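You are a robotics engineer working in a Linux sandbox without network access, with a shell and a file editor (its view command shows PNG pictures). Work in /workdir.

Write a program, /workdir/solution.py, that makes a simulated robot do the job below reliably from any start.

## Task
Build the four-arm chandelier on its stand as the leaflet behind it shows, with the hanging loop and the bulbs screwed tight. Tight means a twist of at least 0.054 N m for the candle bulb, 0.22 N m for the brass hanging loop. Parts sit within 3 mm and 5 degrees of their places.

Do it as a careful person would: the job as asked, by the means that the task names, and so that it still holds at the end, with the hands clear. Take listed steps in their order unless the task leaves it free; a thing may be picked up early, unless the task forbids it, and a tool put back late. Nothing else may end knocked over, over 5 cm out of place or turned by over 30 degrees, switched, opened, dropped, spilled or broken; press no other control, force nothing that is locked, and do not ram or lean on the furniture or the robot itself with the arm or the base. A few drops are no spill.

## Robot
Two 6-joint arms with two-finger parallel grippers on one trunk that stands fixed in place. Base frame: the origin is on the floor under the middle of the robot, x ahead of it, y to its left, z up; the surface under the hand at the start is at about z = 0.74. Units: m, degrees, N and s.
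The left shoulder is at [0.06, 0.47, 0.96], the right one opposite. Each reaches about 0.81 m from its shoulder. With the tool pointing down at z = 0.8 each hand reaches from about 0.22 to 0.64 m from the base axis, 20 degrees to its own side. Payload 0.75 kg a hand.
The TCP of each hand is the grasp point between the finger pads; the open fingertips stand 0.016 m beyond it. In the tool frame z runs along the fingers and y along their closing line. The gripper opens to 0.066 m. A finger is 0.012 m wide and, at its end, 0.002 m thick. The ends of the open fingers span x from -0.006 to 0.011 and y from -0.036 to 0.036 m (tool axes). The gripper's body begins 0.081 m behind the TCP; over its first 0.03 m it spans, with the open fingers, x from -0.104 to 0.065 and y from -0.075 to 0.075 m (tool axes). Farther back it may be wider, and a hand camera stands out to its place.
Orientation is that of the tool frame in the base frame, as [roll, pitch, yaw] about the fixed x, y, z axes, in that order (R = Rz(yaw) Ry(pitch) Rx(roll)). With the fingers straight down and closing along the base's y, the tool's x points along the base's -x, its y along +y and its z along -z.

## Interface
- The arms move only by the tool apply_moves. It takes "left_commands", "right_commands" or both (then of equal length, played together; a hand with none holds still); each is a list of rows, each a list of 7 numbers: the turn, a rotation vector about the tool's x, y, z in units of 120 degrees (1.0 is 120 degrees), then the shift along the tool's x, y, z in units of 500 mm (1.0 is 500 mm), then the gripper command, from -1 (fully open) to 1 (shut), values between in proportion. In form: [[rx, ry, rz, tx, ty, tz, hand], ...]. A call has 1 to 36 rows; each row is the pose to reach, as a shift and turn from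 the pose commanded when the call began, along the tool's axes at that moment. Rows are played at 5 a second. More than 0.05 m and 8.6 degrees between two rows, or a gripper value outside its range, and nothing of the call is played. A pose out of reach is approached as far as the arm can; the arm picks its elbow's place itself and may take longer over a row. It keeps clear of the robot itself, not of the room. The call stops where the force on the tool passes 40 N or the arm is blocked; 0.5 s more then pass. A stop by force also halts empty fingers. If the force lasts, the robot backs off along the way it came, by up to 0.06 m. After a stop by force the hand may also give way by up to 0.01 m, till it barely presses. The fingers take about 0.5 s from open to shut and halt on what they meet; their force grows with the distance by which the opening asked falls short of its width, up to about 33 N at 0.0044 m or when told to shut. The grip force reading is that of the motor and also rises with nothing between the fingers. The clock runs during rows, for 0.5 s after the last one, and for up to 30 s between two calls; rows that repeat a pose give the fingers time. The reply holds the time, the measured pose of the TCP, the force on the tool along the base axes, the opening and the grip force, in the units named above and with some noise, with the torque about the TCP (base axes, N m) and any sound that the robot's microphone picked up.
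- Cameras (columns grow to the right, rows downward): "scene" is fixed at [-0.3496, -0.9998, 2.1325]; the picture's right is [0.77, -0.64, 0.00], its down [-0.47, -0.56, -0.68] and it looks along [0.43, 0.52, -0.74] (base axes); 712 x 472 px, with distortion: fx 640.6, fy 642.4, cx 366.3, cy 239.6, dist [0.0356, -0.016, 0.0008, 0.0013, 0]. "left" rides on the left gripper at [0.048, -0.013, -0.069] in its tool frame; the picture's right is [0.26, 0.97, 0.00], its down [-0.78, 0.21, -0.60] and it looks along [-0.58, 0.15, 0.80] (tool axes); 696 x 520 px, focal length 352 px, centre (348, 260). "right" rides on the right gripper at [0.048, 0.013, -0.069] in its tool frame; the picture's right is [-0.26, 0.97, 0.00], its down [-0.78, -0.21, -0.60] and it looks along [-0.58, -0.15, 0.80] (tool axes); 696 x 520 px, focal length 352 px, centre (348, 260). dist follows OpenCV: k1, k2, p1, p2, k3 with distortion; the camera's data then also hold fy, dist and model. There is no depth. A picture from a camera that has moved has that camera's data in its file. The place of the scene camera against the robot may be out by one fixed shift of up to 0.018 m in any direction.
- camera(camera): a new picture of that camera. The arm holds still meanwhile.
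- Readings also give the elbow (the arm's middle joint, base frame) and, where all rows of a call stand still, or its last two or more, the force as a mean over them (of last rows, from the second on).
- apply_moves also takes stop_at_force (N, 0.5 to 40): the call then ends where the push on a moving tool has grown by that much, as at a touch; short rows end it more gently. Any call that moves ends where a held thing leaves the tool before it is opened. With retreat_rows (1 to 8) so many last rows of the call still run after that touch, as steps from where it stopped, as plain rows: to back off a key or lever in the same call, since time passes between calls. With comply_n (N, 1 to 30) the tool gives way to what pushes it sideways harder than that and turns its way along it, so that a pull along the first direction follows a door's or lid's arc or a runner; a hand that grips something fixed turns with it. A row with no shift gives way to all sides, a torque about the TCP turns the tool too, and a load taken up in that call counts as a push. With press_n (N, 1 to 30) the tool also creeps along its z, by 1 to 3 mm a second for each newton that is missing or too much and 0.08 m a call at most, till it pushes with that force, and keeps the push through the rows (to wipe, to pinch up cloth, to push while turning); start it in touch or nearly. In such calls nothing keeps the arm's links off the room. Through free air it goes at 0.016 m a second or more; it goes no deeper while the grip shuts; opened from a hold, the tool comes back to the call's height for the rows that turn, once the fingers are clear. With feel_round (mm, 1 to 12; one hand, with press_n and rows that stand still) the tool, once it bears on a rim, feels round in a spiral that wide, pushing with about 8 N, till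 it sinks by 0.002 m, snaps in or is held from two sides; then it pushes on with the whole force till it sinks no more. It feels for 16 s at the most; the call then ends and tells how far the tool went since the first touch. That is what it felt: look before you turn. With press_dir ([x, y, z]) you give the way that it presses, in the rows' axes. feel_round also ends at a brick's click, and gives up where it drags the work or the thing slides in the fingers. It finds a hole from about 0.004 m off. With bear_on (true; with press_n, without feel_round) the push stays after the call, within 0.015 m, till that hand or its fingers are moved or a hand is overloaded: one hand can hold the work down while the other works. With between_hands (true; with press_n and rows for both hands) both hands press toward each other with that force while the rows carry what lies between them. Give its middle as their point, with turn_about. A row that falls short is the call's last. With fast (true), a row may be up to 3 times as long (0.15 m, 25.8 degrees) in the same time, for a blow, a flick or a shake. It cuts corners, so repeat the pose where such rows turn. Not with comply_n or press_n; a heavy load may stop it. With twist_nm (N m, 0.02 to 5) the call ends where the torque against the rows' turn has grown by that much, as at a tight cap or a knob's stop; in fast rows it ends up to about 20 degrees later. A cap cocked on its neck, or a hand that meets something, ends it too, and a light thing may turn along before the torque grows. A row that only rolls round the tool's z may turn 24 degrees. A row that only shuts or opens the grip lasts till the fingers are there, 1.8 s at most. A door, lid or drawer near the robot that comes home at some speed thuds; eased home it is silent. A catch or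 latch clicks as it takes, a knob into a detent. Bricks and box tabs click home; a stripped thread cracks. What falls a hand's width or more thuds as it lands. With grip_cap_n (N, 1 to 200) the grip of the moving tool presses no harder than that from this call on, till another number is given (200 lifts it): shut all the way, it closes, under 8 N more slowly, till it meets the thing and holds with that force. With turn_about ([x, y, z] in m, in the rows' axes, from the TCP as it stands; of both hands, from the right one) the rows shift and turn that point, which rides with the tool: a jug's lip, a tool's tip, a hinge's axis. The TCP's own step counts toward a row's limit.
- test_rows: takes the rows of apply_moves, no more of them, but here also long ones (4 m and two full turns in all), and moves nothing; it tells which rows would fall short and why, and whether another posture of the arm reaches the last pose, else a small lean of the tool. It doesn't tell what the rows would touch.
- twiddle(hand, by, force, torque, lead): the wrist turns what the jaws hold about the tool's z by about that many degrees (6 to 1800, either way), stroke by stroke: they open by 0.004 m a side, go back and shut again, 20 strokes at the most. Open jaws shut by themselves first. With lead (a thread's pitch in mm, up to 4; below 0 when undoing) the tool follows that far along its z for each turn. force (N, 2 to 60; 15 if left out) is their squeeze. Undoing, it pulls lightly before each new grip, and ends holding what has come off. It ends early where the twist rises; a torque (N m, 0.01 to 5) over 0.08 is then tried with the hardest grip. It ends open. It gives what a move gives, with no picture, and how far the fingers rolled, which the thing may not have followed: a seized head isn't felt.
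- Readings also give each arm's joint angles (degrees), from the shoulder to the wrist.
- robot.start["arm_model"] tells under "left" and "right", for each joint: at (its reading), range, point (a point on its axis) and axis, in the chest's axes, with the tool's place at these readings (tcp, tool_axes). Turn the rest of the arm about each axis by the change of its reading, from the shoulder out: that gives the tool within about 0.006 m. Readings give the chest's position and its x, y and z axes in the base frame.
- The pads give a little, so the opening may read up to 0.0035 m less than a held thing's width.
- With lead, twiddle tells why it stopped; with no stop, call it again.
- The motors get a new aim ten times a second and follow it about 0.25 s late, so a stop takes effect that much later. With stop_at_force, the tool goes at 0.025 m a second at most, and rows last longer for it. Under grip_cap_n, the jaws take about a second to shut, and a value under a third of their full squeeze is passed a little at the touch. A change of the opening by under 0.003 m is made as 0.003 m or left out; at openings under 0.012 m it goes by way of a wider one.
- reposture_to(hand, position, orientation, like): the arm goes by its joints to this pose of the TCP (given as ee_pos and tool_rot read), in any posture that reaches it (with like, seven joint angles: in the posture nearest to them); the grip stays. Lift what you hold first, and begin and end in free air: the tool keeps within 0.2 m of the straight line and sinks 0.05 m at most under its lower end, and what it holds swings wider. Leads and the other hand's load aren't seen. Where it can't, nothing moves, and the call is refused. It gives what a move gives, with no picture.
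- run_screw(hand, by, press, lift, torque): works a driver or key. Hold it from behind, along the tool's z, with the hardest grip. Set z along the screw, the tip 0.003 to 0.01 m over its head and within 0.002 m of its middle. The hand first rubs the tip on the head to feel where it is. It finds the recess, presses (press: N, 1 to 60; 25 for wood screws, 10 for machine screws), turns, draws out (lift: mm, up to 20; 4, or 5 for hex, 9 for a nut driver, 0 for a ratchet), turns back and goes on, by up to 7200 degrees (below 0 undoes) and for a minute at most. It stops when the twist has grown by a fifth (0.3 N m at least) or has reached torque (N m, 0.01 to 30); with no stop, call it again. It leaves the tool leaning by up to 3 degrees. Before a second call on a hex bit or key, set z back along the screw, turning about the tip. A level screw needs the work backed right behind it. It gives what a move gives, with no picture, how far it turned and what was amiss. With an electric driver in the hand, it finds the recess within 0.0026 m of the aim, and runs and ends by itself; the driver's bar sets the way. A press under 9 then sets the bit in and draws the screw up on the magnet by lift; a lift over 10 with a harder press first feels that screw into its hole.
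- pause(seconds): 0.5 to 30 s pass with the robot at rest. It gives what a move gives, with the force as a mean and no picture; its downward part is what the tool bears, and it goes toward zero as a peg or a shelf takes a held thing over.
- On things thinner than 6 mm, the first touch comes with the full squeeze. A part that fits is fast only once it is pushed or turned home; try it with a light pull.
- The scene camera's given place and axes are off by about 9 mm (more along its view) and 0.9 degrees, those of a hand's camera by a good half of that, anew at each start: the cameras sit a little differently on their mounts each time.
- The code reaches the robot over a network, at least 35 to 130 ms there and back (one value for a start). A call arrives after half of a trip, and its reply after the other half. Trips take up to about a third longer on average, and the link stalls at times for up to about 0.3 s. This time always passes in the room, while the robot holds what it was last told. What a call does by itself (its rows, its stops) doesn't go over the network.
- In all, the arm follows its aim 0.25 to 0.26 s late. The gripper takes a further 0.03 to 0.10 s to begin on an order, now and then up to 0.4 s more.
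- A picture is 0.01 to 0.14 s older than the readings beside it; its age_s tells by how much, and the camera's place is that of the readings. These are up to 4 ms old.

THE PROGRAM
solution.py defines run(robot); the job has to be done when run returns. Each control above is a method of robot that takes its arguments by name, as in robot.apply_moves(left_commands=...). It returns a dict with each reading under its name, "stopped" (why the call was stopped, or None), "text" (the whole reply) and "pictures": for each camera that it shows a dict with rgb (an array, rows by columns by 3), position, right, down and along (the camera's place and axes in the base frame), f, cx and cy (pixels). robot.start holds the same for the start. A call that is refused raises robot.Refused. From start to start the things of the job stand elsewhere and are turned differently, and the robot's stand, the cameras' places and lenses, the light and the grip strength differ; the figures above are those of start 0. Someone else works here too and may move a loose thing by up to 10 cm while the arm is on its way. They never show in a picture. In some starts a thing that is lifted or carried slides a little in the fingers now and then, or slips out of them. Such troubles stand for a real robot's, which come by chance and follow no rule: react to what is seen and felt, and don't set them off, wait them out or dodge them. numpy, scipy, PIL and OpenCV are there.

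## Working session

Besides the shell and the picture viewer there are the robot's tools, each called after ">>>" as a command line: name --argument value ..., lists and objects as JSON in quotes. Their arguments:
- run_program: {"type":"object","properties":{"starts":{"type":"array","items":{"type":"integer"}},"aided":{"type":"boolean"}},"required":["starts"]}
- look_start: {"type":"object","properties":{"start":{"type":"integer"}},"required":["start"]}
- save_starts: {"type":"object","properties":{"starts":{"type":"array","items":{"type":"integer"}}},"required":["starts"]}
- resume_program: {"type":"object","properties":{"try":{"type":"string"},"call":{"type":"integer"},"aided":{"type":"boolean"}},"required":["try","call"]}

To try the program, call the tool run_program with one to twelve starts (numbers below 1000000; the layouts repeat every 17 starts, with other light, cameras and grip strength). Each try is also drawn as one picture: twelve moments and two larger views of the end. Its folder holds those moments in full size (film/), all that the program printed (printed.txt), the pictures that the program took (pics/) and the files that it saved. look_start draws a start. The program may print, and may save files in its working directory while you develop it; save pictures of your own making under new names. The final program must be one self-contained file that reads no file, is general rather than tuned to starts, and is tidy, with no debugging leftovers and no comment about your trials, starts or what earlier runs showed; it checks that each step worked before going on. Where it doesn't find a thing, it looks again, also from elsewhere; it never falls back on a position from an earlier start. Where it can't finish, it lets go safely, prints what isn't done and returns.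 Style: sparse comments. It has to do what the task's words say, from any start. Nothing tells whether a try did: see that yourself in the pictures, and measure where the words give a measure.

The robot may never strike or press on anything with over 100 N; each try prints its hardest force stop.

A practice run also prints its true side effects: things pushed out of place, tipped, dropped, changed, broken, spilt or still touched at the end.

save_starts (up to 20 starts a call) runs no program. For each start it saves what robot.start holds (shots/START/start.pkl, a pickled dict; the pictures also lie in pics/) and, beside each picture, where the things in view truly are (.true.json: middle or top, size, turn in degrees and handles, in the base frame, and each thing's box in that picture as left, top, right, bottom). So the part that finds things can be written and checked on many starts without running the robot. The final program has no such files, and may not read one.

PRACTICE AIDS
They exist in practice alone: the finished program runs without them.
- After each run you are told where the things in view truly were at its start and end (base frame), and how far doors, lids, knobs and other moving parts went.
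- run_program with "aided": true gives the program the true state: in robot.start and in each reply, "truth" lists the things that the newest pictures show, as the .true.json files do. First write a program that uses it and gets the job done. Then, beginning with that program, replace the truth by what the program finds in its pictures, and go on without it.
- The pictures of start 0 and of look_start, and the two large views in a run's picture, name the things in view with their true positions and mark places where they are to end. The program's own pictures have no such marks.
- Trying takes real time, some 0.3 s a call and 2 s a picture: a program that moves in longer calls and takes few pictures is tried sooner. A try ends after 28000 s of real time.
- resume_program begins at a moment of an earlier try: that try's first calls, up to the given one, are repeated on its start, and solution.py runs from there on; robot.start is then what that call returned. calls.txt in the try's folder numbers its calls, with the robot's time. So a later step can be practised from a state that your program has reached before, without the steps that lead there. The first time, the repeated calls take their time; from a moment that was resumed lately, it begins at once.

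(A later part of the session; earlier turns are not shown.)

View /workdir/runs/002_start1/pics/000_scene.png

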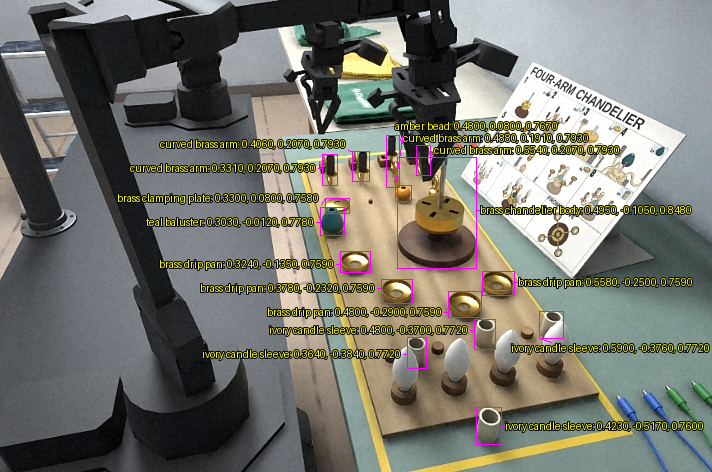

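```bash
cd /workdir; mkdir -p tmp; cat > tmp/sheet.py <<'E'
import pickle,cv2,numpy as np,json
for cam in ['scene','left','right']:
    ims=[]
    for i in range(17):
        s=pickle.load(open(f'shots/{i}/start.pkl','rb'))
        im=s['pictures'][cam]['rgb'][:,:,::-1].copy()
        im=cv2.resize(im,(660,460),interpolation=cv2.INTER_AREA)
        cv2.putText(im,str(i),(10,30),0,1,(0,0,255),2)
        ims.append(im)
    ims.append(ims[0]*0)
    for k in range(2):
        cv2.imwrite(f'tmp/sheet_{cam}{k}.jpg',np.vstack([np.hstack(ims[k*9+r*3:k*9+r*3+3]) for r in range(3)]))
for i in range(17):
    s=pickle.load(open(f'shots/{i}/start.pkl','rb'))
    p=s['pictures']['scene']
    print(i,p['position'],p['f'],p['rgb'].shape,s['pictures']['left']['f'],s['pictures']['left']['rgb'].shape,s['left_ee_pos'],s['right_ee_pos'],s['chest position'],s['arm_model']['left']['point'][1])
    t=json.load(open(f'shots/{i}/pics/000_scene.true.json'))
    for th in sorted(t['things'],key=lambda a:a['name']):
        print('    ',th['name'],th['centre'],th['size'],th['yaw'],th['tilt'],[ (k,v) for k,v in th.items() if k not in('name','centre','size','yaw','tilt','box','foot_top_z')])
E
python3 tmp/sheet.py
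```

```text
0 [-0.3496 -0.9998  2.1325] 640.6 (472, 712, 3) 352.0 (520, 696, 3) [0.3455, 0.078, 0.9935] [0.3215, -0.2677, 1.1176] [-0.0001, -0.0002, 0.96] [0.06, 0.47, 0.0]
     amber bead [0.441, -0.172, 0.767] [0.034, 0.034, 0.03] -51.0 0 []
     brass chandelier body [0.365, -0.016, 0.848] [0.152, 0.152, 0.193] -28.0 0 []
     brass clamping plate [0.33, 0.13, 0.758] [0.053, 0.053, 0.012] -90.0 0 []
     brass drip pan [0.3, -0.258, 0.759] [0.055, 0.055, 0.015] -111.0 0 []
     brass drip pan [0.405, -0.24, 0.759] [0.055, 0.055, 0.015] -90.0 0 []
     brass drip pan [0.48, -0.24, 0.759] [0.055, 0.055, 0.015] -90.0 0 []
     brass drip pan [0.556, -0.024, 0.759] [0.055, 0.055, 0.015] 109.0 0 []
     curved brass arm [0.331, 0.257, 0.793] [0.115, 0.028, 0.085] -90.0 1 []
     curved brass arm [0.406, 0.257, 0.793] [0.115, 0.028, 0.085] -90.0 1 []
     curved brass arm [0.481, 0.257, 0.793] [0.115, 0.028, 0.085] -90.0 1 []
     curved brass arm [0.554, 0.257, 0.793] [0.115, 0.028, 0.085] -90.0 1 []
     ivory candle sleeve [0.447, -0.297, 0.772] [0.027, 0.027, 0.04] -80.0 0 []
     ivory candle sleeve [0.589, -0.323, 0.772] [0.027, 0.027, 0.04] -104.0 0 []
     ivory candle sleeve [0.43, -0.47, 0.76] [0.027, 0.027, 0.04] -177.0 0 []
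     ivory candle sleeve [0.583, -0.466, 0.76] [0.027, 0.027, 0.04] -61.0 0 []
     teal baluster [0.405, 0.13, 0.778] [0.048, 0.048, 0.052] -90.0 0 []
1 [ 0.1794 -0.894   1.3615] 526.2 (472, 712, 3) 352.0 (520, 696, 3) [0.2897, -0.004, 0.9916] [0.3746, -0.3167, 1.0574] [-0.0002, 0.0002, 0.9601] [0.06, 0.47, 0.0]
     amber bead [0.48, 0.08, 0.767] [0.034, 0.034, 0.03] -90.0 0 []
     brass chandelier body [0.495, -0.105, 0.848] [0.152, 0.152, 0.193] -90.0 0 []
     brass clamping plate [0.33, 0.08, 0.758] [0.053, 0.053, 0.012] -90.0 0 []
     brass drip pan [0.324, -0.135, 0.759] [0.055, 0.055, 0.015] -108.0 0 []
     brass drip pan [0.378, -0.232, 0.759] [0.055, 0.055, 0.015] -30.0 0 []
     brass drip pan [0.48, -0.29, 0.759] [0.055, 0.055, 0.015] -90.0 0 []
     brass drip pan [0.558, -0.25, 0.759] [0.055, 0.055, 0.015] 16.0 0 []
     curved brass arm [0.331, 0.207, 0.793] [0.115, 0.028, 0.085] -90.0 1 []
     curved brass arm [0.406, 0.207, 0.793] [0.115, 0.028, 0.085] -90.0 1 []
     curved brass arm [0.488, 0.191, 0.793] [0.115, 0.028, 0.085] 83.0 1 []
     curved brass arm [0.554, 0.207, 0.793] [0.115, 0.028, 0.085] -90.0 1 []
     ivory candle sleeve [0.364, -0.384, 0.772] [0.027, 0.027, 0.04] 65.0 0 []
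     ivory candle sleeve [0.59, -0.376, 0.772] [0.027, 0.027, 0.04] -71.0 0 []
     ivory candle sleeve [0.48, -0.37, 0.772] [0.027, 0.027, 0.04] -90.0 0 []
     ivory candle sleeve [0.423, -0.517, 0.76] [0.027, 0.027, 0.04] -96.0 0 []
     teal baluster [0.303, -0.012, 0.778] [0.048, 0.048, 0.052] -64.0 0 []
2 [ 0.0248 -0.7722  1.3788] 589.1 (472, 712, 3) 352.0 (520, 696, 3) [0.343, 0.0862, 0.9936] [0.3322, -0.2549, 1.1082] [0.0001, 0.0, 0.96] [0.06, 0.47, 0.0]
     amber bead [0.594, 0.107, 0.767] [0.034, 0.034, 0.03] -68.0 0 []
     brass chandelier body [0.586, -0.065, 0.848] [0.152, 0.152, 0.193] -142.0 0 []
     brass clamping plate [0.407, 0.105, 0.758] [0.053, 0.053, 0.012] 112.0 0 []
     brass drip pan [0.391, -0.165, 0.759] [0.055, 0.055, 0.015] -151.0 0 []
     brass drip pan [0.394, -0.474, 0.747] [0.055, 0.055, 0.015] -56.0 0 []
     brass drip pan [0.58, -0.24, 0.759] [0.055, 0.055, 0.015] -90.0 0 []
     brass drip pan [0.677, -0.254, 0.759] [0.055, 0.055, 0.015] 2.0 0 []
     curved brass arm [0.431, 0.257, 0.793] [0.115, 0.028, 0.085] -90.0 1 []
     curved brass arm [0.506, 0.257, 0.793] [0.115, 0.028, 0.085] -90.0 1 []
     curved brass arm [0.581, 0.257, 0.793] [0.115, 0.028, 0.085] -90.0 1 []
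     curved brass arm [0.654, 0.257, 0.793] [0.115, 0.028, 0.085] -90.0 1 []
     ivory candle sleeve [0.632, -0.342, 0.772] [0.027, 0.027, 0.04] 95.0 0 []
     ivory candle sleeve [0.684, -0.476, 0.753] [0.027, 0.027, 0.04] -175.0 90 []
     ivory candle sleeve [0.684, -0.321, 0.772] [0.027, 0.027, 0.04] -59.0 0 []
     ivory candle sleeve [0.598, -0.476, 0.753] [0.027, 0.027, 0.04] 0.0 90 []
     teal baluster [0.505, 0.13, 0.778] [0.048, 0.048, 0.052] -90.0 0 []
3 [ 0.1307 -0.7824  1.4513] 607.4 (472, 712, 3) 352.0 (520, 696, 3) [0.3405, 0.0981, 1.0173] [0.342, -0.2844, 1.0602] [0.0, 0.0, 0.9601] [0.06, 0.47, 0.0]
     amber bead [0.49, 0.076, 0.767] [0.034, 0.034, 0.03] -48.0 0 []
     brass chandelier body [0.495, -0.055, 0.848] [0.152, 0.152, 0.193] -90.0 0 []
     brass clamping plate [0.33, 0.13, 0.758] [0.053, 0.053, 0.012] -90.0 0 []
     brass drip pan [0.32, 0.028, 0.759] [0.055, 0.055, 0.015] -25.0 0 []
     brass drip pan [0.461, -0.475, 0.747] [0.055, 0.055, 0.015] -136.0 0 []
     brass drip pan [0.441, -0.185, 0.759] [0.055, 0.055, 0.015] 50.0 0 []
     brass drip pan [0.581, -0.221, 0.759] [0.055, 0.055, 0.015] 44.0 0 []
     curved brass arm [0.331, 0.257, 0.793] [0.115, 0.028, 0.085] -90.0 1 []
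     curved brass arm [0.406, 0.257, 0.793] [0.115, 0.028, 0.085] -90.0 1 []
     curved brass arm [0.481, 0.257, 0.793] [0.115, 0.028, 0.085] -90.0 1 []
     curved brass arm [0.552, 0.259, 0.793] [0.115, 0.028, 0.085] -66.0 1 []
     ivory candle sleeve [0.356, -0.327, 0.772] [0.027, 0.027, 0.04] -151.0 0 []
     ivory candle sleeve [0.463, -0.298, 0.772] [0.027, 0.027, 0.04] 97.0 0 []
     ivory candle sleeve [0.304, -0.32, 0.772] [0.027, 0.027, 0.04] -130.0 0 []
     ivory candle sleeve [0.665, -0.386, 0.754] [0.027, 0.027, 0.04] -130.0 90 []
     teal baluster [0.352, -0.139, 0.778] [0.048, 0.048, 0.052] 147.0 0 []
4 [-0.2756  0.4928  1.8029] 640.6 (472, 712, 3) 352.0 (520, 696, 3) [0.3526, 0.0377, 1.0319] [0.3182, -0.2718, 1.1215] [0.0001, 0.0001, 0.96] [0.06, 0.47, 0.0]
     amber bead [0.343, -0.071, 0.767] [0.034, 0.034, 0.03] -111.0 0 []
     brass chandelier body [0.495, -0.055, 0.848] [0.152, 0.152, 0.193] -90.0 0 []
     brass clamping plate [0.288, 0.089, 0.758] [0.053, 0.053, 0.012] -105.0 0 []
     brass drip pan [0.303, -0.236, 0.759] [0.055, 0.055, 0.015] -149.0 0 []
     brass drip pan [0.317, 0.005, 0.759] [0.055, 0.055, 0.015] -33.0 0 []
     brass drip pan [0.278, -0.145, 0.756] [0.055, 0.055, 0.015] 59.0 33 []
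     brass drip pan [0.594, -0.243, 0.759] [0.055, 0.055, 0.015] 51.0 0 []
     curved brass arm [0.331, 0.257, 0.793] [0.115, 0.028, 0.085] -90.0 1 []
     curved brass arm [0.406, 0.257, 0.793] [0.115, 0.028, 0.085] -90.0 1 []
     curved brass arm [0.481, 0.257, 0.793] [0.115, 0.028, 0.085] -90.0 1 []
     curved brass arm [0.554, 0.257, 0.793] [0.115, 0.028, 0.085] -90.0 1 []
     ivory candle sleeve [0.291, -0.475, 0.753] [0.027, 0.027, 0.04] 167.0 90 []
     ivory candle sleeve [0.593, -0.322, 0.772] [0.027, 0.027, 0.04] -100.0 0 []
     ivory candle sleeve [0.456, -0.313, 0.772] [0.027, 0.027, 0.04] -107.0 0 []
     ivory candle sleeve [0.506, -0.462, 0.76] [0.027, 0.027, 0.04] -15.0 0 []
     teal baluster [0.48, 0.13, 0.778] [0.048, 0.048, 0.052] 147.0 0 []
5 [-0.4072  0.8779  1.9774] 640.6 (472, 712, 3) 352.0 (520, 696, 3) [0.3449, 0.083, 1.0314] [0.3562, -0.2999, 1.0846] [-0.0001, 0.0001, 0.9601] [0.06, 0.47, 0.0]
     amber bead [0.346, 0.058, 0.767] [0.034, 0.034, 0.03] -103.0 0 []
     brass chandelier body [0.488, -0.07, 0.848] [0.152, 0.152, 0.193] 161.0 0 []
     brass clamping plate [0.347, -0.051, 0.758] [0.053, 0.053, 0.012] 169.0 0 []
     brass drip pan [0.287, -0.476, 0.747] [0.055, 0.055, 0.015] 152.0 0 []
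     brass drip pan [0.405, -0.24, 0.759] [0.055, 0.055, 0.015] -90.0 0 []
     brass drip pan [0.48, -0.24, 0.759] [0.055, 0.055, 0.015] -90.0 0 []
     brass drip pan [0.576, -0.238, 0.759] [0.055, 0.055, 0.015] 50.0 0 []
     curved brass arm [0.318, 0.249, 0.793] [0.115, 0.028, 0.085] 113.0 1 []
     curved brass arm [0.406, 0.257, 0.793] [0.115, 0.028, 0.085] -90.0 1 []
     curved brass arm [0.481, 0.257, 0.793] [0.115, 0.028, 0.085] -90.0 1 []
     curved brass arm [0.554, 0.257, 0.793] [0.115, 0.028, 0.085] -90.0 1 []
     ivory candle sleeve [0.342, -0.299, 0.772] [0.027, 0.027, 0.04] -142.0 0 []
     ivory candle sleeve [0.405, -0.32, 0.772] [0.027, 0.027, 0.04] -90.0 0 []
     ivory candle sleeve [0.506, -0.46, 0.76] [0.027, 0.027, 0.04] 47.0 0 []
     ivory candle sleeve [0.637, -0.337, 0.753] [0.027, 0.027, 0.04] 90.0 90 []
     teal baluster [0.332, -0.13, 0.778] [0.048, 0.048, 0.052] -88.0 0 []
6 [0.208  0.5892 1.908 ] 640.6 (472, 712, 3) 352.0 (520, 696, 3) [0.3503, 0.0518, 1.0213] [0.3125, -0.2786, 1.1183] [-0.0, -0.0001, 0.9601] [0.06, 0.47, 0.0]
     amber bead [0.48, 0.08, 0.767] [0.034, 0.034, 0.03] -90.0 0 []
     brass chandelier body [0.483, -0.081, 0.848] [0.152, 0.152, 0.193] 76.0 0 []
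     brass clamping plate [0.276, -0.174, 0.755] [0.053, 0.053, 0.012] 82.0 21 []
     brass drip pan [0.299, -0.271, 0.759] [0.055, 0.055, 0.015] -121.0 0 []
     brass drip pan [0.326, -0.09, 0.759] [0.055, 0.055, 0.015] -112.0 0 []
     brass drip pan [0.441, -0.297, 0.759] [0.055, 0.055, 0.015] 119.0 0 []
     brass drip pan [0.568, -0.236, 0.759] [0.055, 0.055, 0.015] -80.0 0 []
     curved brass arm [0.331, 0.207, 0.793] [0.115, 0.028, 0.085] -90.0 1 []
     curved brass arm [0.406, 0.207, 0.793] [0.115, 0.028, 0.085] -90.0 1 []
     curved brass arm [0.481, 0.207, 0.793] [0.115, 0.028, 0.085] -90.0 1 []
     curved brass arm [0.554, 0.207, 0.793] [0.115, 0.028, 0.085] -90.0 1 []
     ivory candle sleeve [0.345, -0.537, 0.754] [0.027, 0.027, 0.04] -1.0 90 []
     ivory candle sleeve [0.36, -0.384, 0.772] [0.027, 0.027, 0.04] -164.0 0 []
     ivory candle sleeve [0.531, -0.518, 0.76] [0.027, 0.027, 0.04] 18.0 0 []
     ivory candle sleeve [0.542, -0.337, 0.772] [0.027, 0.027, 0.04] -84.0 0 []
     teal baluster [0.343, 0.011, 0.778] [0.048, 0.048, 0.052] -79.0 0 []
7 [0.2252 0.6441 1.3958] 547.0 (472, 712, 3) 352.0 (520, 696, 3) [0.2864, 0.0477, 1.0682] [0.3409, -0.2413, 1.0949] [-0.0001, 0.0001, 0.9601] [0.06, 0.47, 0.0]
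     amber bead [0.289, -0.108, 0.767] [0.034, 0.034, 0.03] 63.0 0 []
     brass chandelier body [0.495, -0.055, 0.848] [0.152, 0.152, 0.193] -90.0 0 []
     brass clamping plate [0.278, 0.042, 0.755] [0.053, 0.053, 0.012] 172.0 22 []
     brass drip pan [0.323, -0.215, 0.759] [0.055, 0.055, 0.015] -84.0 0 []
     brass drip pan [0.442, -0.239, 0.759] [0.055, 0.055, 0.015] -36.0 0 []
     brass drip pan [0.362, -0.049, 0.759] [0.055, 0.055, 0.015] 120.0 0 []
     brass drip pan [0.573, -0.174, 0.759] [0.055, 0.055, 0.015] -96.0 0 []
     curved brass arm [0.293, 0.232, 0.789] [0.115, 0.028, 0.085] 62.0 10 []
     curved brass arm [0.421, 0.258, 0.793] [0.115, 0.028, 0.085] -109.0 1 []
     curved brass arm [0.481, 0.257, 0.793] [0.115, 0.028, 0.085] -90.0 1 []
     curved brass arm [0.554, 0.257, 0.793] [0.115, 0.028, 0.085] -90.0 1 []
     ivory candle sleeve [0.634, -0.342, 0.753] [0.027, 0.027, 0.04] -91.0 90 []
     ivory candle sleeve [0.547, -0.47, 0.753] [0.027, 0.027, 0.04] 1.0 90 []
     ivory candle sleeve [0.44, -0.475, 0.753] [0.027, 0.027, 0.04] -179.0 90 []
     ivory candle sleeve [0.48, -0.32, 0.772] [0.027, 0.027, 0.04] 39.0 0 []
     teal baluster [0.377, 0.135, 0.778] [0.048, 0.048, 0.052] -88.0 0 []
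8 [ 0.0339 -0.5264  1.6155] 493.6 (472, 712, 3) 352.0 (520, 696, 3) [0.3438, 0.0856, 1.0177] [0.351, -0.2283, 1.0298] [0.0001, 0.0, 0.96] [0.06, 0.47, 0.0]
     amber bead [0.533, 0.09, 0.767] [0.034, 0.034, 0.03] 137.0 0 []
     brass chandelier body [0.535, -0.054, 0.848] [0.152, 0.152, 0.193] -90.0 0 []
     brass clamping plate [0.354, 0.08, 0.758] [0.053, 0.053, 0.012] -15.0 0 []
     brass drip pan [0.408, -0.124, 0.759] [0.055, 0.055, 0.015] -131.0 0 []
     brass drip pan [0.326, -0.104, 0.759] [0.055, 0.055, 0.015] 87.0 0 []
     brass drip pan [0.475, -0.483, 0.747] [0.055, 0.055, 0.015] 13.0 0 []
     brass drip pan [0.612, -0.221, 0.759] [0.055, 0.055, 0.015] 18.0 0 []
     curved brass arm [0.349, 0.276, 0.793] [0.115, 0.028, 0.085] -96.0 1 []
     curved brass arm [0.446, 0.258, 0.793] [0.115, 0.028, 0.085] -90.0 1 []
     curved brass arm [0.521, 0.258, 0.793] [0.115, 0.028, 0.085] -90.0 1 []
     curved brass arm [0.595, 0.258, 0.793] [0.115, 0.028, 0.085] -90.0 1 []
     ivory candle sleeve [0.538, -0.338, 0.772] [0.027, 0.027, 0.04] 127.0 0 []
     ivory candle sleeve [0.352, -0.484, 0.753] [0.027, 0.027, 0.04] 179.0 90 []
     ivory candle sleeve [0.483, -0.319, 0.772] [0.027, 0.027, 0.04] -21.0 0 []
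     ivory candle sleeve [0.428, -0.297, 0.772] [0.027, 0.027, 0.04] -1.0 0 []
     teal baluster [0.369, -0.029, 0.778] [0.048, 0.048, 0.052] -111.0 0 []
9 [0.3025 0.6449 1.3875] 509.4 (472, 712, 3) 352.0 (520, 696, 3) [0.2783, 0.0827, 1.0775] [0.3702, -0.2529, 1.0388] [0.0, -0.0001, 0.9598] [0.06, 0.47, 0.0]
     amber bead [0.596, 0.12, 0.767] [0.034, 0.034, 0.03] -176.0 0 []
     brass chandelier body [0.594, -0.048, 0.848] [0.152, 0.152, 0.193] -89.0 0 []
     brass clamping plate [0.376, 0.066, 0.756] [0.053, 0.053, 0.012] 99.0 23 []
     brass drip pan [0.417, -0.171, 0.759] [0.055, 0.055, 0.015] 146.0 0 []
     brass drip pan [0.439, -0.255, 0.759] [0.055, 0.055, 0.015] 74.0 0 []
     brass drip pan [0.581, -0.233, 0.759] [0.055, 0.055, 0.015] -89.0 0 []
     brass drip pan [0.672, -0.179, 0.759] [0.055, 0.055, 0.015] -98.0 0 []
     curved brass arm [0.427, 0.263, 0.793] [0.115, 0.028, 0.085] -89.0 1 []
     curved brass arm [0.51, 0.241, 0.793] [0.115, 0.028, 0.085] 115.0 1 []
     curved brass arm [0.577, 0.264, 0.793] [0.115, 0.028, 0.085] -89.0 1 []
     curved brass arm [0.65, 0.265, 0.793] [0.115, 0.028, 0.085] -89.0 1 []
     ivory candle sleeve [0.634, -0.333, 0.772] [0.027, 0.027, 0.04] 36.0 0 []
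     ivory candle sleeve [0.439, -0.454, 0.76] [0.027, 0.027, 0.04] 86.0 0 []
     ivory candle sleeve [0.648, -0.451, 0.76] [0.027, 0.027, 0.04] -174.0 0 []
     ivory candle sleeve [0.544, -0.478, 0.753] [0.027, 0.027, 0.04] -177.0 90 []
     teal baluster [0.4, -0.029, 0.778] [0.048, 0.048, 0.052] 22.0 0 []
10 [-0.0329  0.6031  1.9168] 640.6 (472, 712, 3) 352.0 (520, 696, 3) [0.2839, 0.0601, 1.0717] [0.3499, -0.2286, 1.0178] [-0.0, -0.0, 0.96] [0.06, 0.47, 0.0]
     amber bead [0.304, -0.003, 0.767] [0.034, 0.034, 0.03] -79.0 0 []
     brass chandelier body [0.495, -0.055, 0.848] [0.152, 0.152, 0.193] -90.0 0 []
     brass clamping plate [0.345, 0.066, 0.758] [0.053, 0.053, 0.012] 178.0 0 []
     brass drip pan [0.291, -0.225, 0.759] [0.055, 0.055, 0.015] -179.0 0 []
     brass drip pan [0.38, -0.256, 0.759] [0.055, 0.055, 0.015] -143.0 0 []
     brass drip pan [0.329, -0.112, 0.759] [0.055, 0.055, 0.015] -19.0 0 []
     brass drip pan [0.557, -0.179, 0.759] [0.055, 0.055, 0.015] 176.0 0 []
     curved brass arm [0.331, 0.257, 0.793] [0.115, 0.028, 0.085] -90.0 1 []
     curved brass arm [0.406, 0.257, 0.793] [0.115, 0.028, 0.085] -90.0 1 []
     curved brass arm [0.481, 0.257, 0.793] [0.115, 0.028, 0.085] -90.0 1 []
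     curved brass arm [0.554, 0.257, 0.793] [0.115, 0.028, 0.085] -90.0 1 []
     ivory candle sleeve [0.439, -0.461, 0.76] [0.027, 0.027, 0.04] -130.0 0 []
     ivory candle sleeve [0.3, -0.327, 0.772] [0.027, 0.027, 0.04] -179.0 0 []
     ivory candle sleeve [0.306, -0.474, 0.753] [0.027, 0.027, 0.04] 4.0 90 []
     ivory candle sleeve [0.569, -0.478, 0.753] [0.027, 0.027, 0.04] 178.0 90 []
     teal baluster [0.49, 0.07, 0.778] [0.048, 0.048, 0.052] -166.0 0 []
11 [ 0.2669 -0.8813  1.3866] 488.3 (472, 712, 3) 352.0 (520, 696, 3) [0.3514, 0.0422, 0.9926] [0.331, -0.2556, 1.0822] [0.0001, 0.0003, 0.9599] [0.06, 0.47, 0.0]
     amber bead [0.41, -0.048, 0.767] [0.034, 0.034, 0.03] -81.0 0 []
     brass chandelier body [0.543, -0.109, 0.848] [0.152, 0.152, 0.193] -90.0 0 []
     brass clamping plate [0.378, 0.076, 0.758] [0.053, 0.053, 0.012] -90.0 0 []
     brass drip pan [0.343, -0.265, 0.759] [0.055, 0.055, 0.015] 106.0 0 []
     brass drip pan [0.459, -0.267, 0.759] [0.055, 0.055, 0.015] -105.0 0 []
     brass drip pan [0.365, -0.143, 0.759] [0.055, 0.055, 0.015] 71.0 0 []
     brass drip pan [0.636, -0.243, 0.759] [0.055, 0.055, 0.015] 48.0 0 []
     curved brass arm [0.379, 0.203, 0.793] [0.115, 0.028, 0.085] -90.0 1 []
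     curved brass arm [0.454, 0.203, 0.793] [0.115, 0.028, 0.085] -90.0 1 []
     curved brass arm [0.529, 0.203, 0.793] [0.115, 0.028, 0.085] -90.0 1 []
     curved brass arm [0.603, 0.202, 0.793] [0.115, 0.028, 0.085] -90.0 1 []
     ivory candle sleeve [0.572, -0.497, 0.772] [0.027, 0.027, 0.04] 88.0 0 []
     ivory candle sleeve [0.39, -0.532, 0.753] [0.027, 0.027, 0.04] 180.0 90 []
     ivory candle sleeve [0.505, -0.382, 0.772] [0.027, 0.027, 0.04] -173.0 0 []
     ivory candle sleeve [0.477, -0.544, 0.753] [0.027, 0.027, 0.04] -2.0 90 []
     teal baluster [0.344, -0.037, 0.778] [0.048, 0.048, 0.052] -156.0 0 []
12 [0.1644 0.6455 1.9376] 621.4 (472, 712, 3) 352.0 (520, 696, 3) [0.352, 0.0388, 1.0252] [0.3953, -0.2528, 1.06] [-0.0, -0.0, 0.9602] [0.06, 0.47, 0.0]
     amber bead [0.289, -0.023, 0.767] [0.034, 0.034, 0.03] 164.0 0 []
     brass chandelier body [0.491, -0.073, 0.848] [0.152, 0.152, 0.193] 156.0 0 []
     brass clamping plate [0.324, 0.133, 0.758] [0.053, 0.053, 0.012] -90.0 0 []
     brass drip pan [0.313, -0.261, 0.759] [0.055, 0.055, 0.015] -177.0 0 []
     brass drip pan [0.349, 0.045, 0.759] [0.055, 0.055, 0.015] 0.0 0 []
     brass drip pan [0.296, -0.147, 0.759] [0.055, 0.055, 0.015] -78.0 0 []
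     brass drip pan [0.576, -0.246, 0.759] [0.055, 0.055, 0.015] 165.0 0 []
     curved brass arm [0.325, 0.26, 0.793] [0.115, 0.028, 0.085] -90.0 1 []
     curved brass arm [0.4, 0.259, 0.793] [0.115, 0.028, 0.085] -90.0 1 []
     curved brass arm [0.475, 0.259, 0.793] [0.115, 0.028, 0.085] -90.0 1 []
     curved brass arm [0.549, 0.259, 0.793] [0.115, 0.028, 0.085] -90.0 1 []
     ivory candle sleeve [0.418, -0.484, 0.754] [0.027, 0.027, 0.04] -6.0 90 []
     ivory candle sleeve [0.328, -0.456, 0.76] [0.027, 0.027, 0.04] 73.0 0 []
     ivory candle sleeve [0.373, -0.296, 0.772] [0.027, 0.027, 0.04] -76.0 0 []
     ivory candle sleeve [0.502, -0.467, 0.753] [0.027, 0.027, 0.04] -180.0 90 []
     teal baluster [0.399, 0.132, 0.778] [0.048, 0.048, 0.052] -90.0 0 []
13 [0.3428 0.5979 1.5253] 477.1 (472, 712, 3) 352.0 (520, 696, 3) [0.2811, 0.0714, 1.0586] [0.319, -0.2705, 1.1086] [0.0, 0.0001, 0.9601] [0.06, 0.47, 0.0]
     amber bead [0.483, 0.061, 0.767] [0.034, 0.034, 0.03] -1.0 0 []
     brass chandelier body [0.49, -0.053, 0.848] [0.152, 0.152, 0.193] -90.0 0 []
     brass clamping plate [0.278, 0.111, 0.757] [0.053, 0.053, 0.012] 2.0 26 []
     brass drip pan [0.287, -0.026, 0.759] [0.055, 0.055, 0.015] -138.0 0 []
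     brass drip pan [0.328, -0.234, 0.759] [0.055, 0.055, 0.015] 122.0 0 []
     brass drip pan [0.298, -0.113, 0.759] [0.055, 0.055, 0.015] -80.0 0 []
     brass drip pan [0.584, -0.205, 0.759] [0.055, 0.055, 0.015] -11.0 0 []
     curved brass arm [0.328, 0.261, 0.793] [0.115, 0.028, 0.085] -90.0 1 []
     curved brass arm [0.403, 0.26, 0.793] [0.115, 0.028, 0.085] -90.0 1 []
     curved brass arm [0.478, 0.259, 0.793] [0.115, 0.028, 0.085] -90.0 1 []
     curved brass arm [0.552, 0.259, 0.793] [0.115, 0.028, 0.085] -90.0 1 []
     ivory candle sleeve [0.624, -0.366, 0.754] [0.027, 0.027, 0.04] -88.0 90 []
     ivory candle sleeve [0.398, -0.317, 0.772] [0.027, 0.027, 0.04] -90.0 0 []
     ivory candle sleeve [0.475, -0.438, 0.772] [0.027, 0.027, 0.04] -52.0 0 []
     ivory candle sleeve [0.582, -0.437, 0.772] [0.027, 0.027, 0.04] -75.0 0 []
     teal baluster [0.357, 0.113, 0.778] [0.048, 0.048, 0.052] 106.0 0 []
14 [ 0.2585 -0.7714  1.5405] 493.4 (472, 712, 3) 352.0 (520, 696, 3) [0.341, 0.0962, 1.0386] [0.3046, -0.1816, 1.1193] [-0.0, 0.0001, 0.96] [0.06, 0.47, 0.0]
     amber bead [0.496, 0.064, 0.767] [0.034, 0.034, 0.03] -33.0 0 []
     brass chandelier body [0.495, -0.055, 0.848] [0.152, 0.152, 0.193] -90.0 0 []
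     brass clamping plate [0.279, 0.084, 0.756] [0.053, 0.053, 0.012] -171.0 24 []
     brass drip pan [0.286, -0.128, 0.759] [0.055, 0.055, 0.015] 54.0 0 []
     brass drip pan [0.494, -0.489, 0.747] [0.055, 0.055, 0.015] 92.0 0 []
     brass drip pan [0.385, -0.179, 0.759] [0.055, 0.055, 0.015] -170.0 0 []
     brass drip pan [0.601, -0.193, 0.759] [0.055, 0.055, 0.015] 8.0 0 []
     curved brass arm [0.331, 0.257, 0.793] [0.115, 0.028, 0.085] -90.0 1 []
     curved brass arm [0.406, 0.257, 0.793] [0.115, 0.028, 0.085] -90.0 1 []
     curved brass arm [0.481, 0.257, 0.793] [0.115, 0.028, 0.085] -90.0 1 []
     curved brass arm [0.554, 0.257, 0.793] [0.115, 0.028, 0.085] -90.0 1 []
     ivory candle sleeve [0.637, -0.372, 0.753] [0.027, 0.027, 0.04] 88.0 90 []
     ivory candle sleeve [0.404, -0.464, 0.76] [0.027, 0.027, 0.04] 62.0 0 []
     ivory candle sleeve [0.304, -0.496, 0.753] [0.027, 0.027, 0.04] -176.0 90 []
     ivory candle sleeve [0.288, -0.292, 0.772] [0.027, 0.027, 0.04] 150.0 0 []
     teal baluster [0.366, 0.078, 0.778] [0.048, 0.048, 0.052] -129.0 0 []
15 [0.1043 0.5904 1.9346] 633.3 (472, 712, 3) 352.0 (520, 696, 3) [0.3421, 0.0899, 0.9939] [0.3038, -0.1828, 1.1055] [-0.0003, -0.0002, 0.9601] [0.06, 0.47, 0.0]
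     amber bead [0.48, 0.13, 0.767] [0.034, 0.034, 0.03] -90.0 0 []
     brass chandelier body [0.499, -0.022, 0.848] [0.152, 0.152, 0.193] 2.0 0 []
     brass clamping plate [0.339, 0.089, 0.758] [0.053, 0.053, 0.012] -54.0 0 []
     brass drip pan [0.336, -0.124, 0.759] [0.055, 0.055, 0.015] 29.0 0 []
     brass drip pan [0.405, -0.24, 0.759] [0.055, 0.055, 0.015] -90.0 0 []
     brass drip pan [0.48, -0.24, 0.759] [0.055, 0.055, 0.015] -90.0 0 []
     brass drip pan [0.563, -0.188, 0.759] [0.055, 0.055, 0.015] -56.0 0 []
     curved brass arm [0.301, 0.24, 0.789] [0.115, 0.028, 0.085] 48.0 10 []
     curved brass arm [0.406, 0.257, 0.793] [0.115, 0.028, 0.085] -90.0 1 []
     curved brass arm [0.481, 0.257, 0.793] [0.115, 0.028, 0.085] -90.0 1 []
     curved brass arm [0.554, 0.257, 0.793] [0.115, 0.028, 0.085] -90.0 1 []
     ivory candle sleeve [0.507, -0.466, 0.76] [0.027, 0.027, 0.04] 83.0 0 []
     ivory candle sleeve [0.412, -0.437, 0.772] [0.027, 0.027, 0.04] -170.0 0 []
     ivory candle sleeve [0.287, -0.312, 0.772] [0.027, 0.027, 0.04] 22.0 0 []
     ivory candle sleeve [0.563, -0.437, 0.772] [0.027, 0.027, 0.04] -159.0 0 []
     teal baluster [0.317, -0.043, 0.778] [0.048, 0.048, 0.052] 109.0 0 []
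16 [0.2905 0.6591 1.383 ] 556.7 (472, 712, 3) 352.0 (520, 696, 3) [0.2828, 0.0649, 1.0636] [0.3909, -0.3465, 1.0671] [-0.0, 0.0001, 0.96] [0.06, 0.47, 0.0]
     amber bead [0.499, 0.08, 0.767] [0.034, 0.034, 0.03] -83.0 0 []
     brass chandelier body [0.342, -0.101, 0.848] [0.152, 0.152, 0.193] 129.0 0 []
     brass clamping plate [0.292, 0.125, 0.758] [0.053, 0.053, 0.012] -7.0 0 []
     brass drip pan [0.324, -0.25, 0.759] [0.055, 0.055, 0.015] -91.0 0 []
     brass drip pan [0.399, -0.251, 0.759] [0.055, 0.055, 0.015] -91.0 0 []
     brass drip pan [0.474, -0.252, 0.759] [0.055, 0.055, 0.015] -91.0 0 []
     brass drip pan [0.582, -0.034, 0.759] [0.055, 0.055, 0.015] 154.0 0 []
     curved brass arm [0.307, 0.224, 0.793] [0.115, 0.028, 0.085] 90.0 1 []
     curved brass arm [0.407, 0.246, 0.793] [0.115, 0.028, 0.085] -91.0 1 []
     curved brass arm [0.482, 0.244, 0.793] [0.115, 0.028, 0.085] -91.0 1 []
     curved brass arm [0.555, 0.243, 0.793] [0.115, 0.028, 0.085] -91.0 1 []
     ivory candle sleeve [0.323, -0.33, 0.772] [0.027, 0.027, 0.04] -91.0 0 []
     ivory candle sleeve [0.446, -0.455, 0.772] [0.027, 0.027, 0.04] 153.0 0 []
     ivory candle sleeve [0.465, -0.307, 0.772] [0.027, 0.027, 0.04] -175.0 0 []
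     ivory candle sleeve [0.597, -0.334, 0.772] [0.027, 0.027, 0.04] -10.0 0 []
     teal baluster [0.361, 0.07, 0.778] [0.048, 0.048, 0.052] 1.0 0 []
```

View /workdir/tmp/sheet_scene0.jpg

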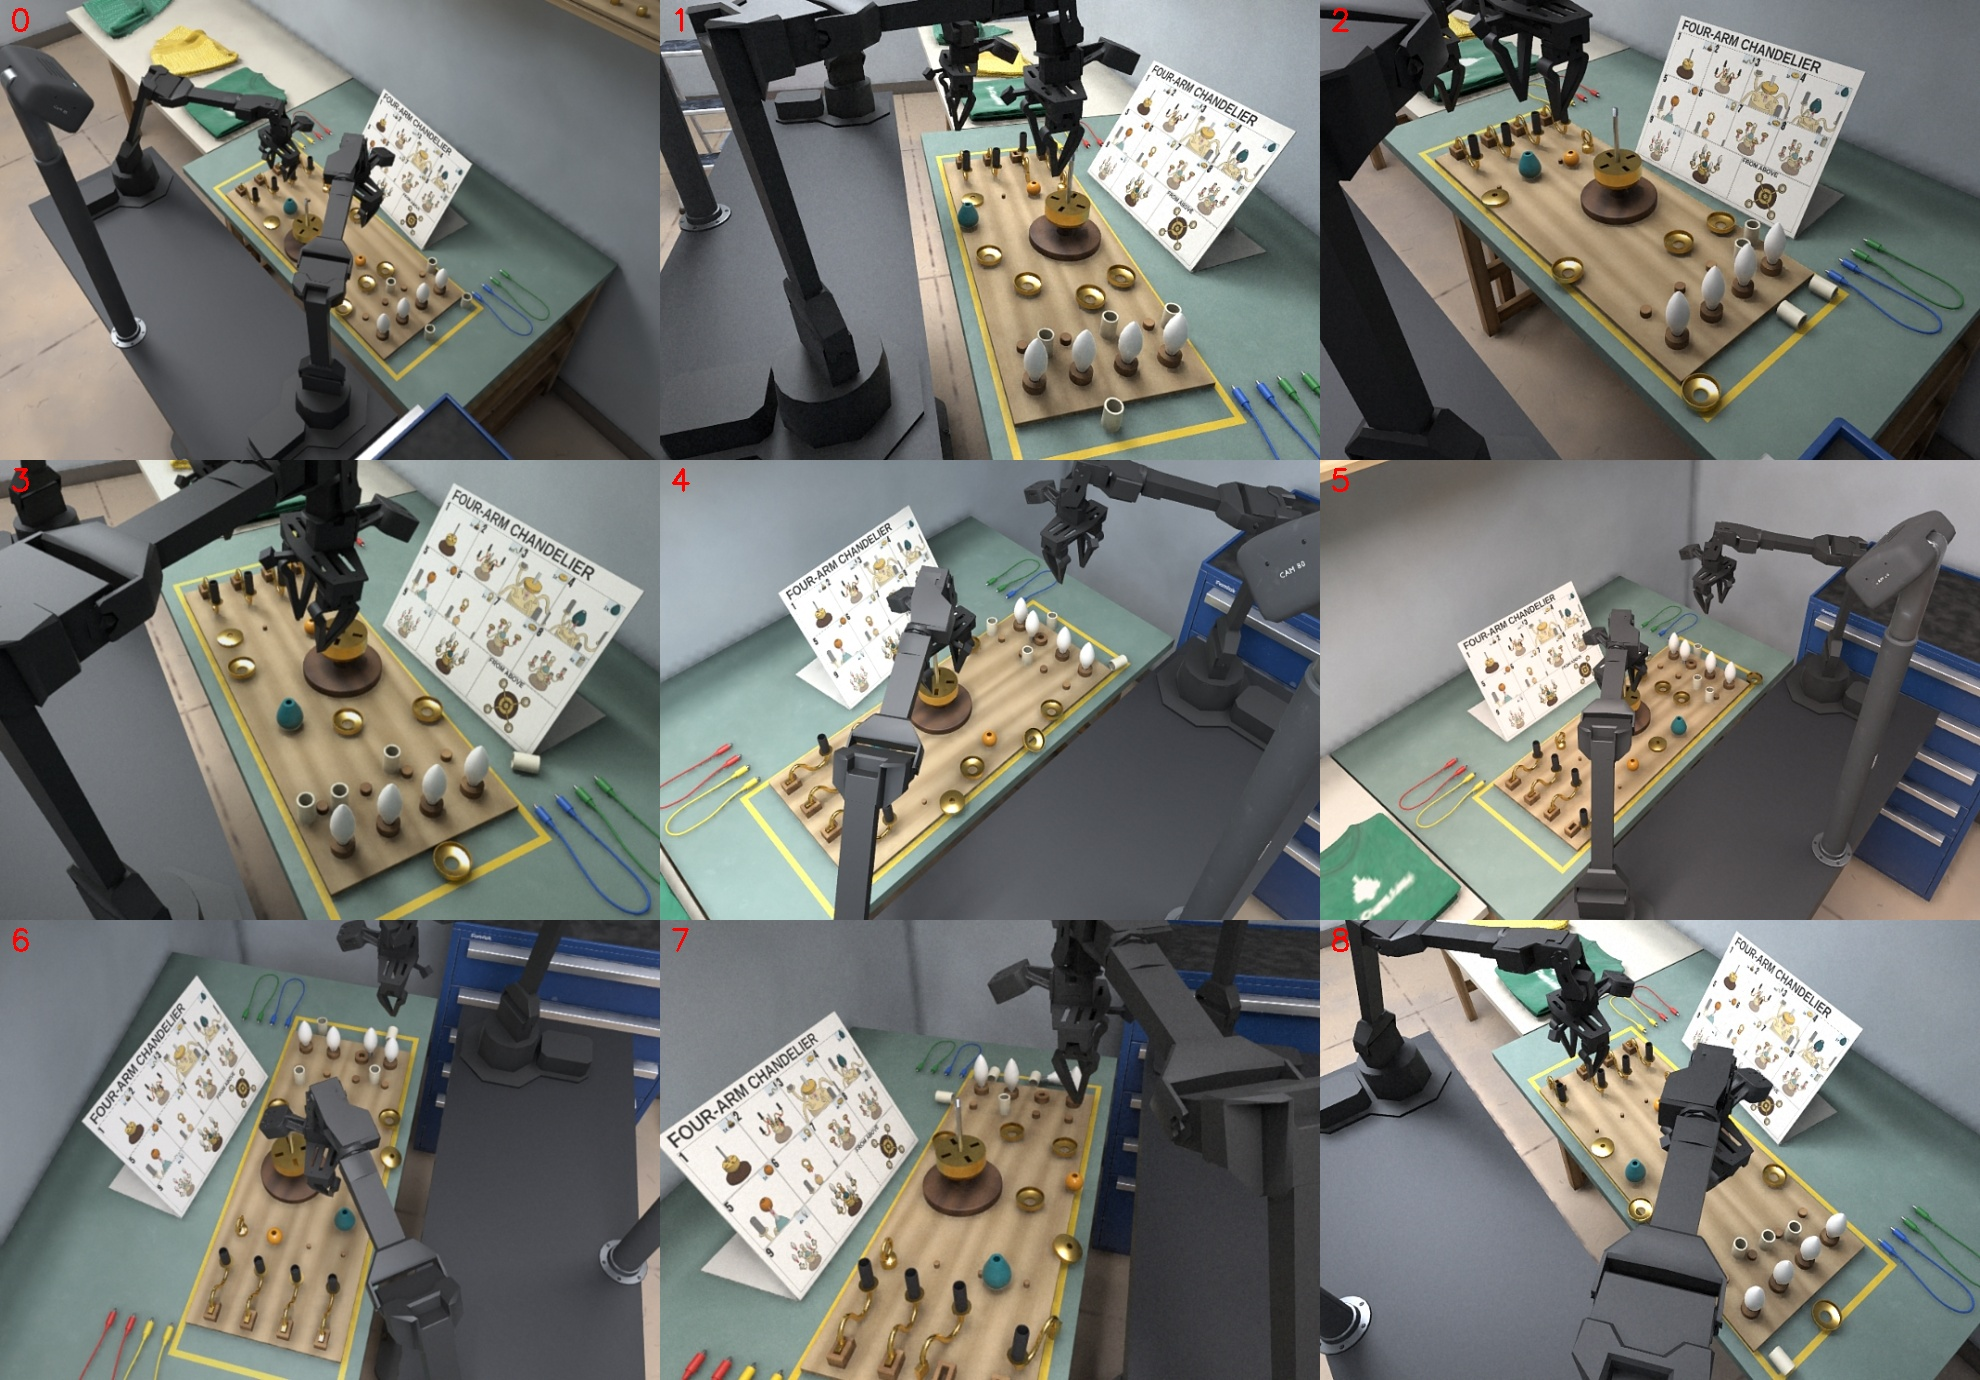

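View /workdir/tmp/sheet_scene1.jpg

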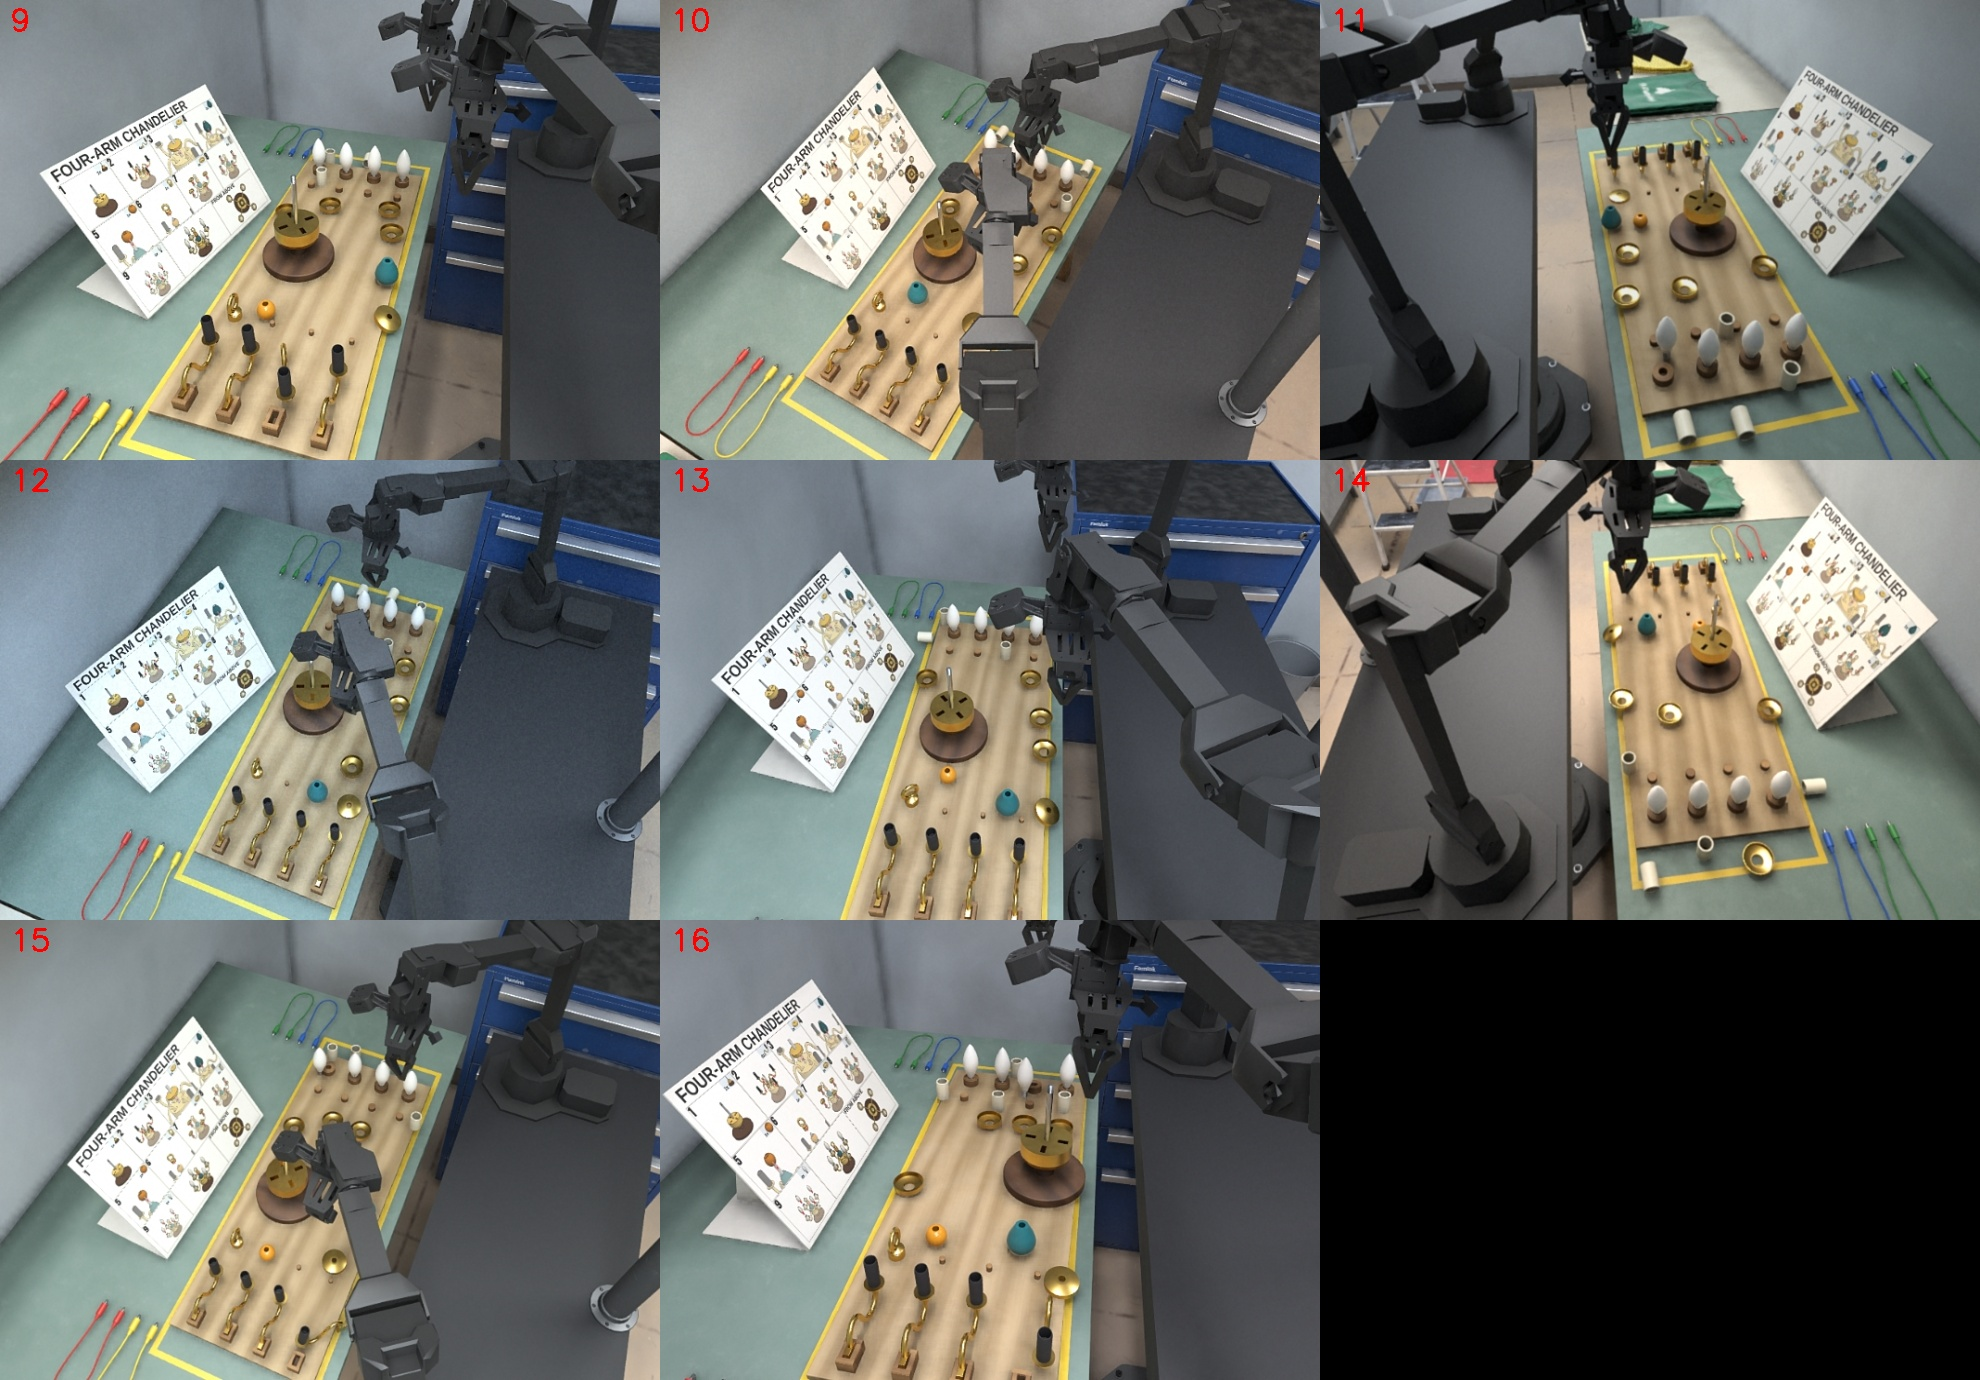

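```bash
cd /workdir; cat > solution.py <<'E'
import numpy as np, time, pickle
from scipy.spatial.transform import Rotation as Rot
def Rrpy(r): return Rot.from_euler('xyz',r,degrees=True).as_matrix()
DOWN=np.diag([-1.,1,-1])
def Rz(a): return Rot.from_euler('z',a,degrees=True).as_matrix()
def Ry(a): return Rot.from_euler('y',a,degrees=True).as_matrix()
class Arm:
    def __init__(s,robot,side):
        s.robot=robot;s.side=side
        s.p=np.array(robot.start[side+'_ee_pos']);s.R=Rrpy(robot.start[side+'_tool_rot']);s.g=-1
    def go(s,p,R,g=None,**kw):
        if g is None:g=s.g
        d=s.R.T@(np.array(p)-s.p);rv=Rot.from_matrix(s.R.T@R).as_rotvec(degrees=True)
        n=int(max(1,np.ceil(np.linalg.norm(d)/0.03),np.ceil(np.linalg.norm(rv)/7)))
        rows=[[*(rv*k/n/120),*(d*k/n/.5),g] for k in range(1,n+1)]
        rows=[[float(x) for x in r] for r in rows]
        t=time.time()
        r=s.robot.apply_moves(**{s.side+'_commands':rows},**kw)
        s.p=np.array(p,float);s.R=R;s.g=g
        print('GO',s.side,np.round(p,4),'n',n,'real',round(time.time()-t,2),list(r['pictures']),'err',np.round(np.array(r[s.side+'_ee_pos'])-s.p,4),np.round(Rot.from_matrix(Rrpy(r[s.side+'_tool_rot'])@R.T).as_rotvec(degrees=True),2),r['stopped'])
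        return r
def run(robot):
    print([a for a in dir(robot) if not a.startswith('_')])
    L=Arm(robot,'left');Rr=Arm(robot,'right')
    r=L.go([0.35,0.2,1.05],DOWN)
    print(r['text']);print(r.keys())
    for p,a in [([0.52,-0.05,1.08],-15),([0.62,0.0,1.02],-20),([0.62,-0.1,1.02],-20),([0.62,-0.2,1.02],-20),([0.62,-0.18,0.95],-15),([0.6,-0.05,1.0],0)]:
        r=Rr.go(p,Ry(a)@DOWN)
        t=time.time();c=robot.camera(camera='right');print('cam',time.time()-t,c.keys(),c['text'])
    r=robot.camera(camera='scene')
E
```

```text
(no output)
```

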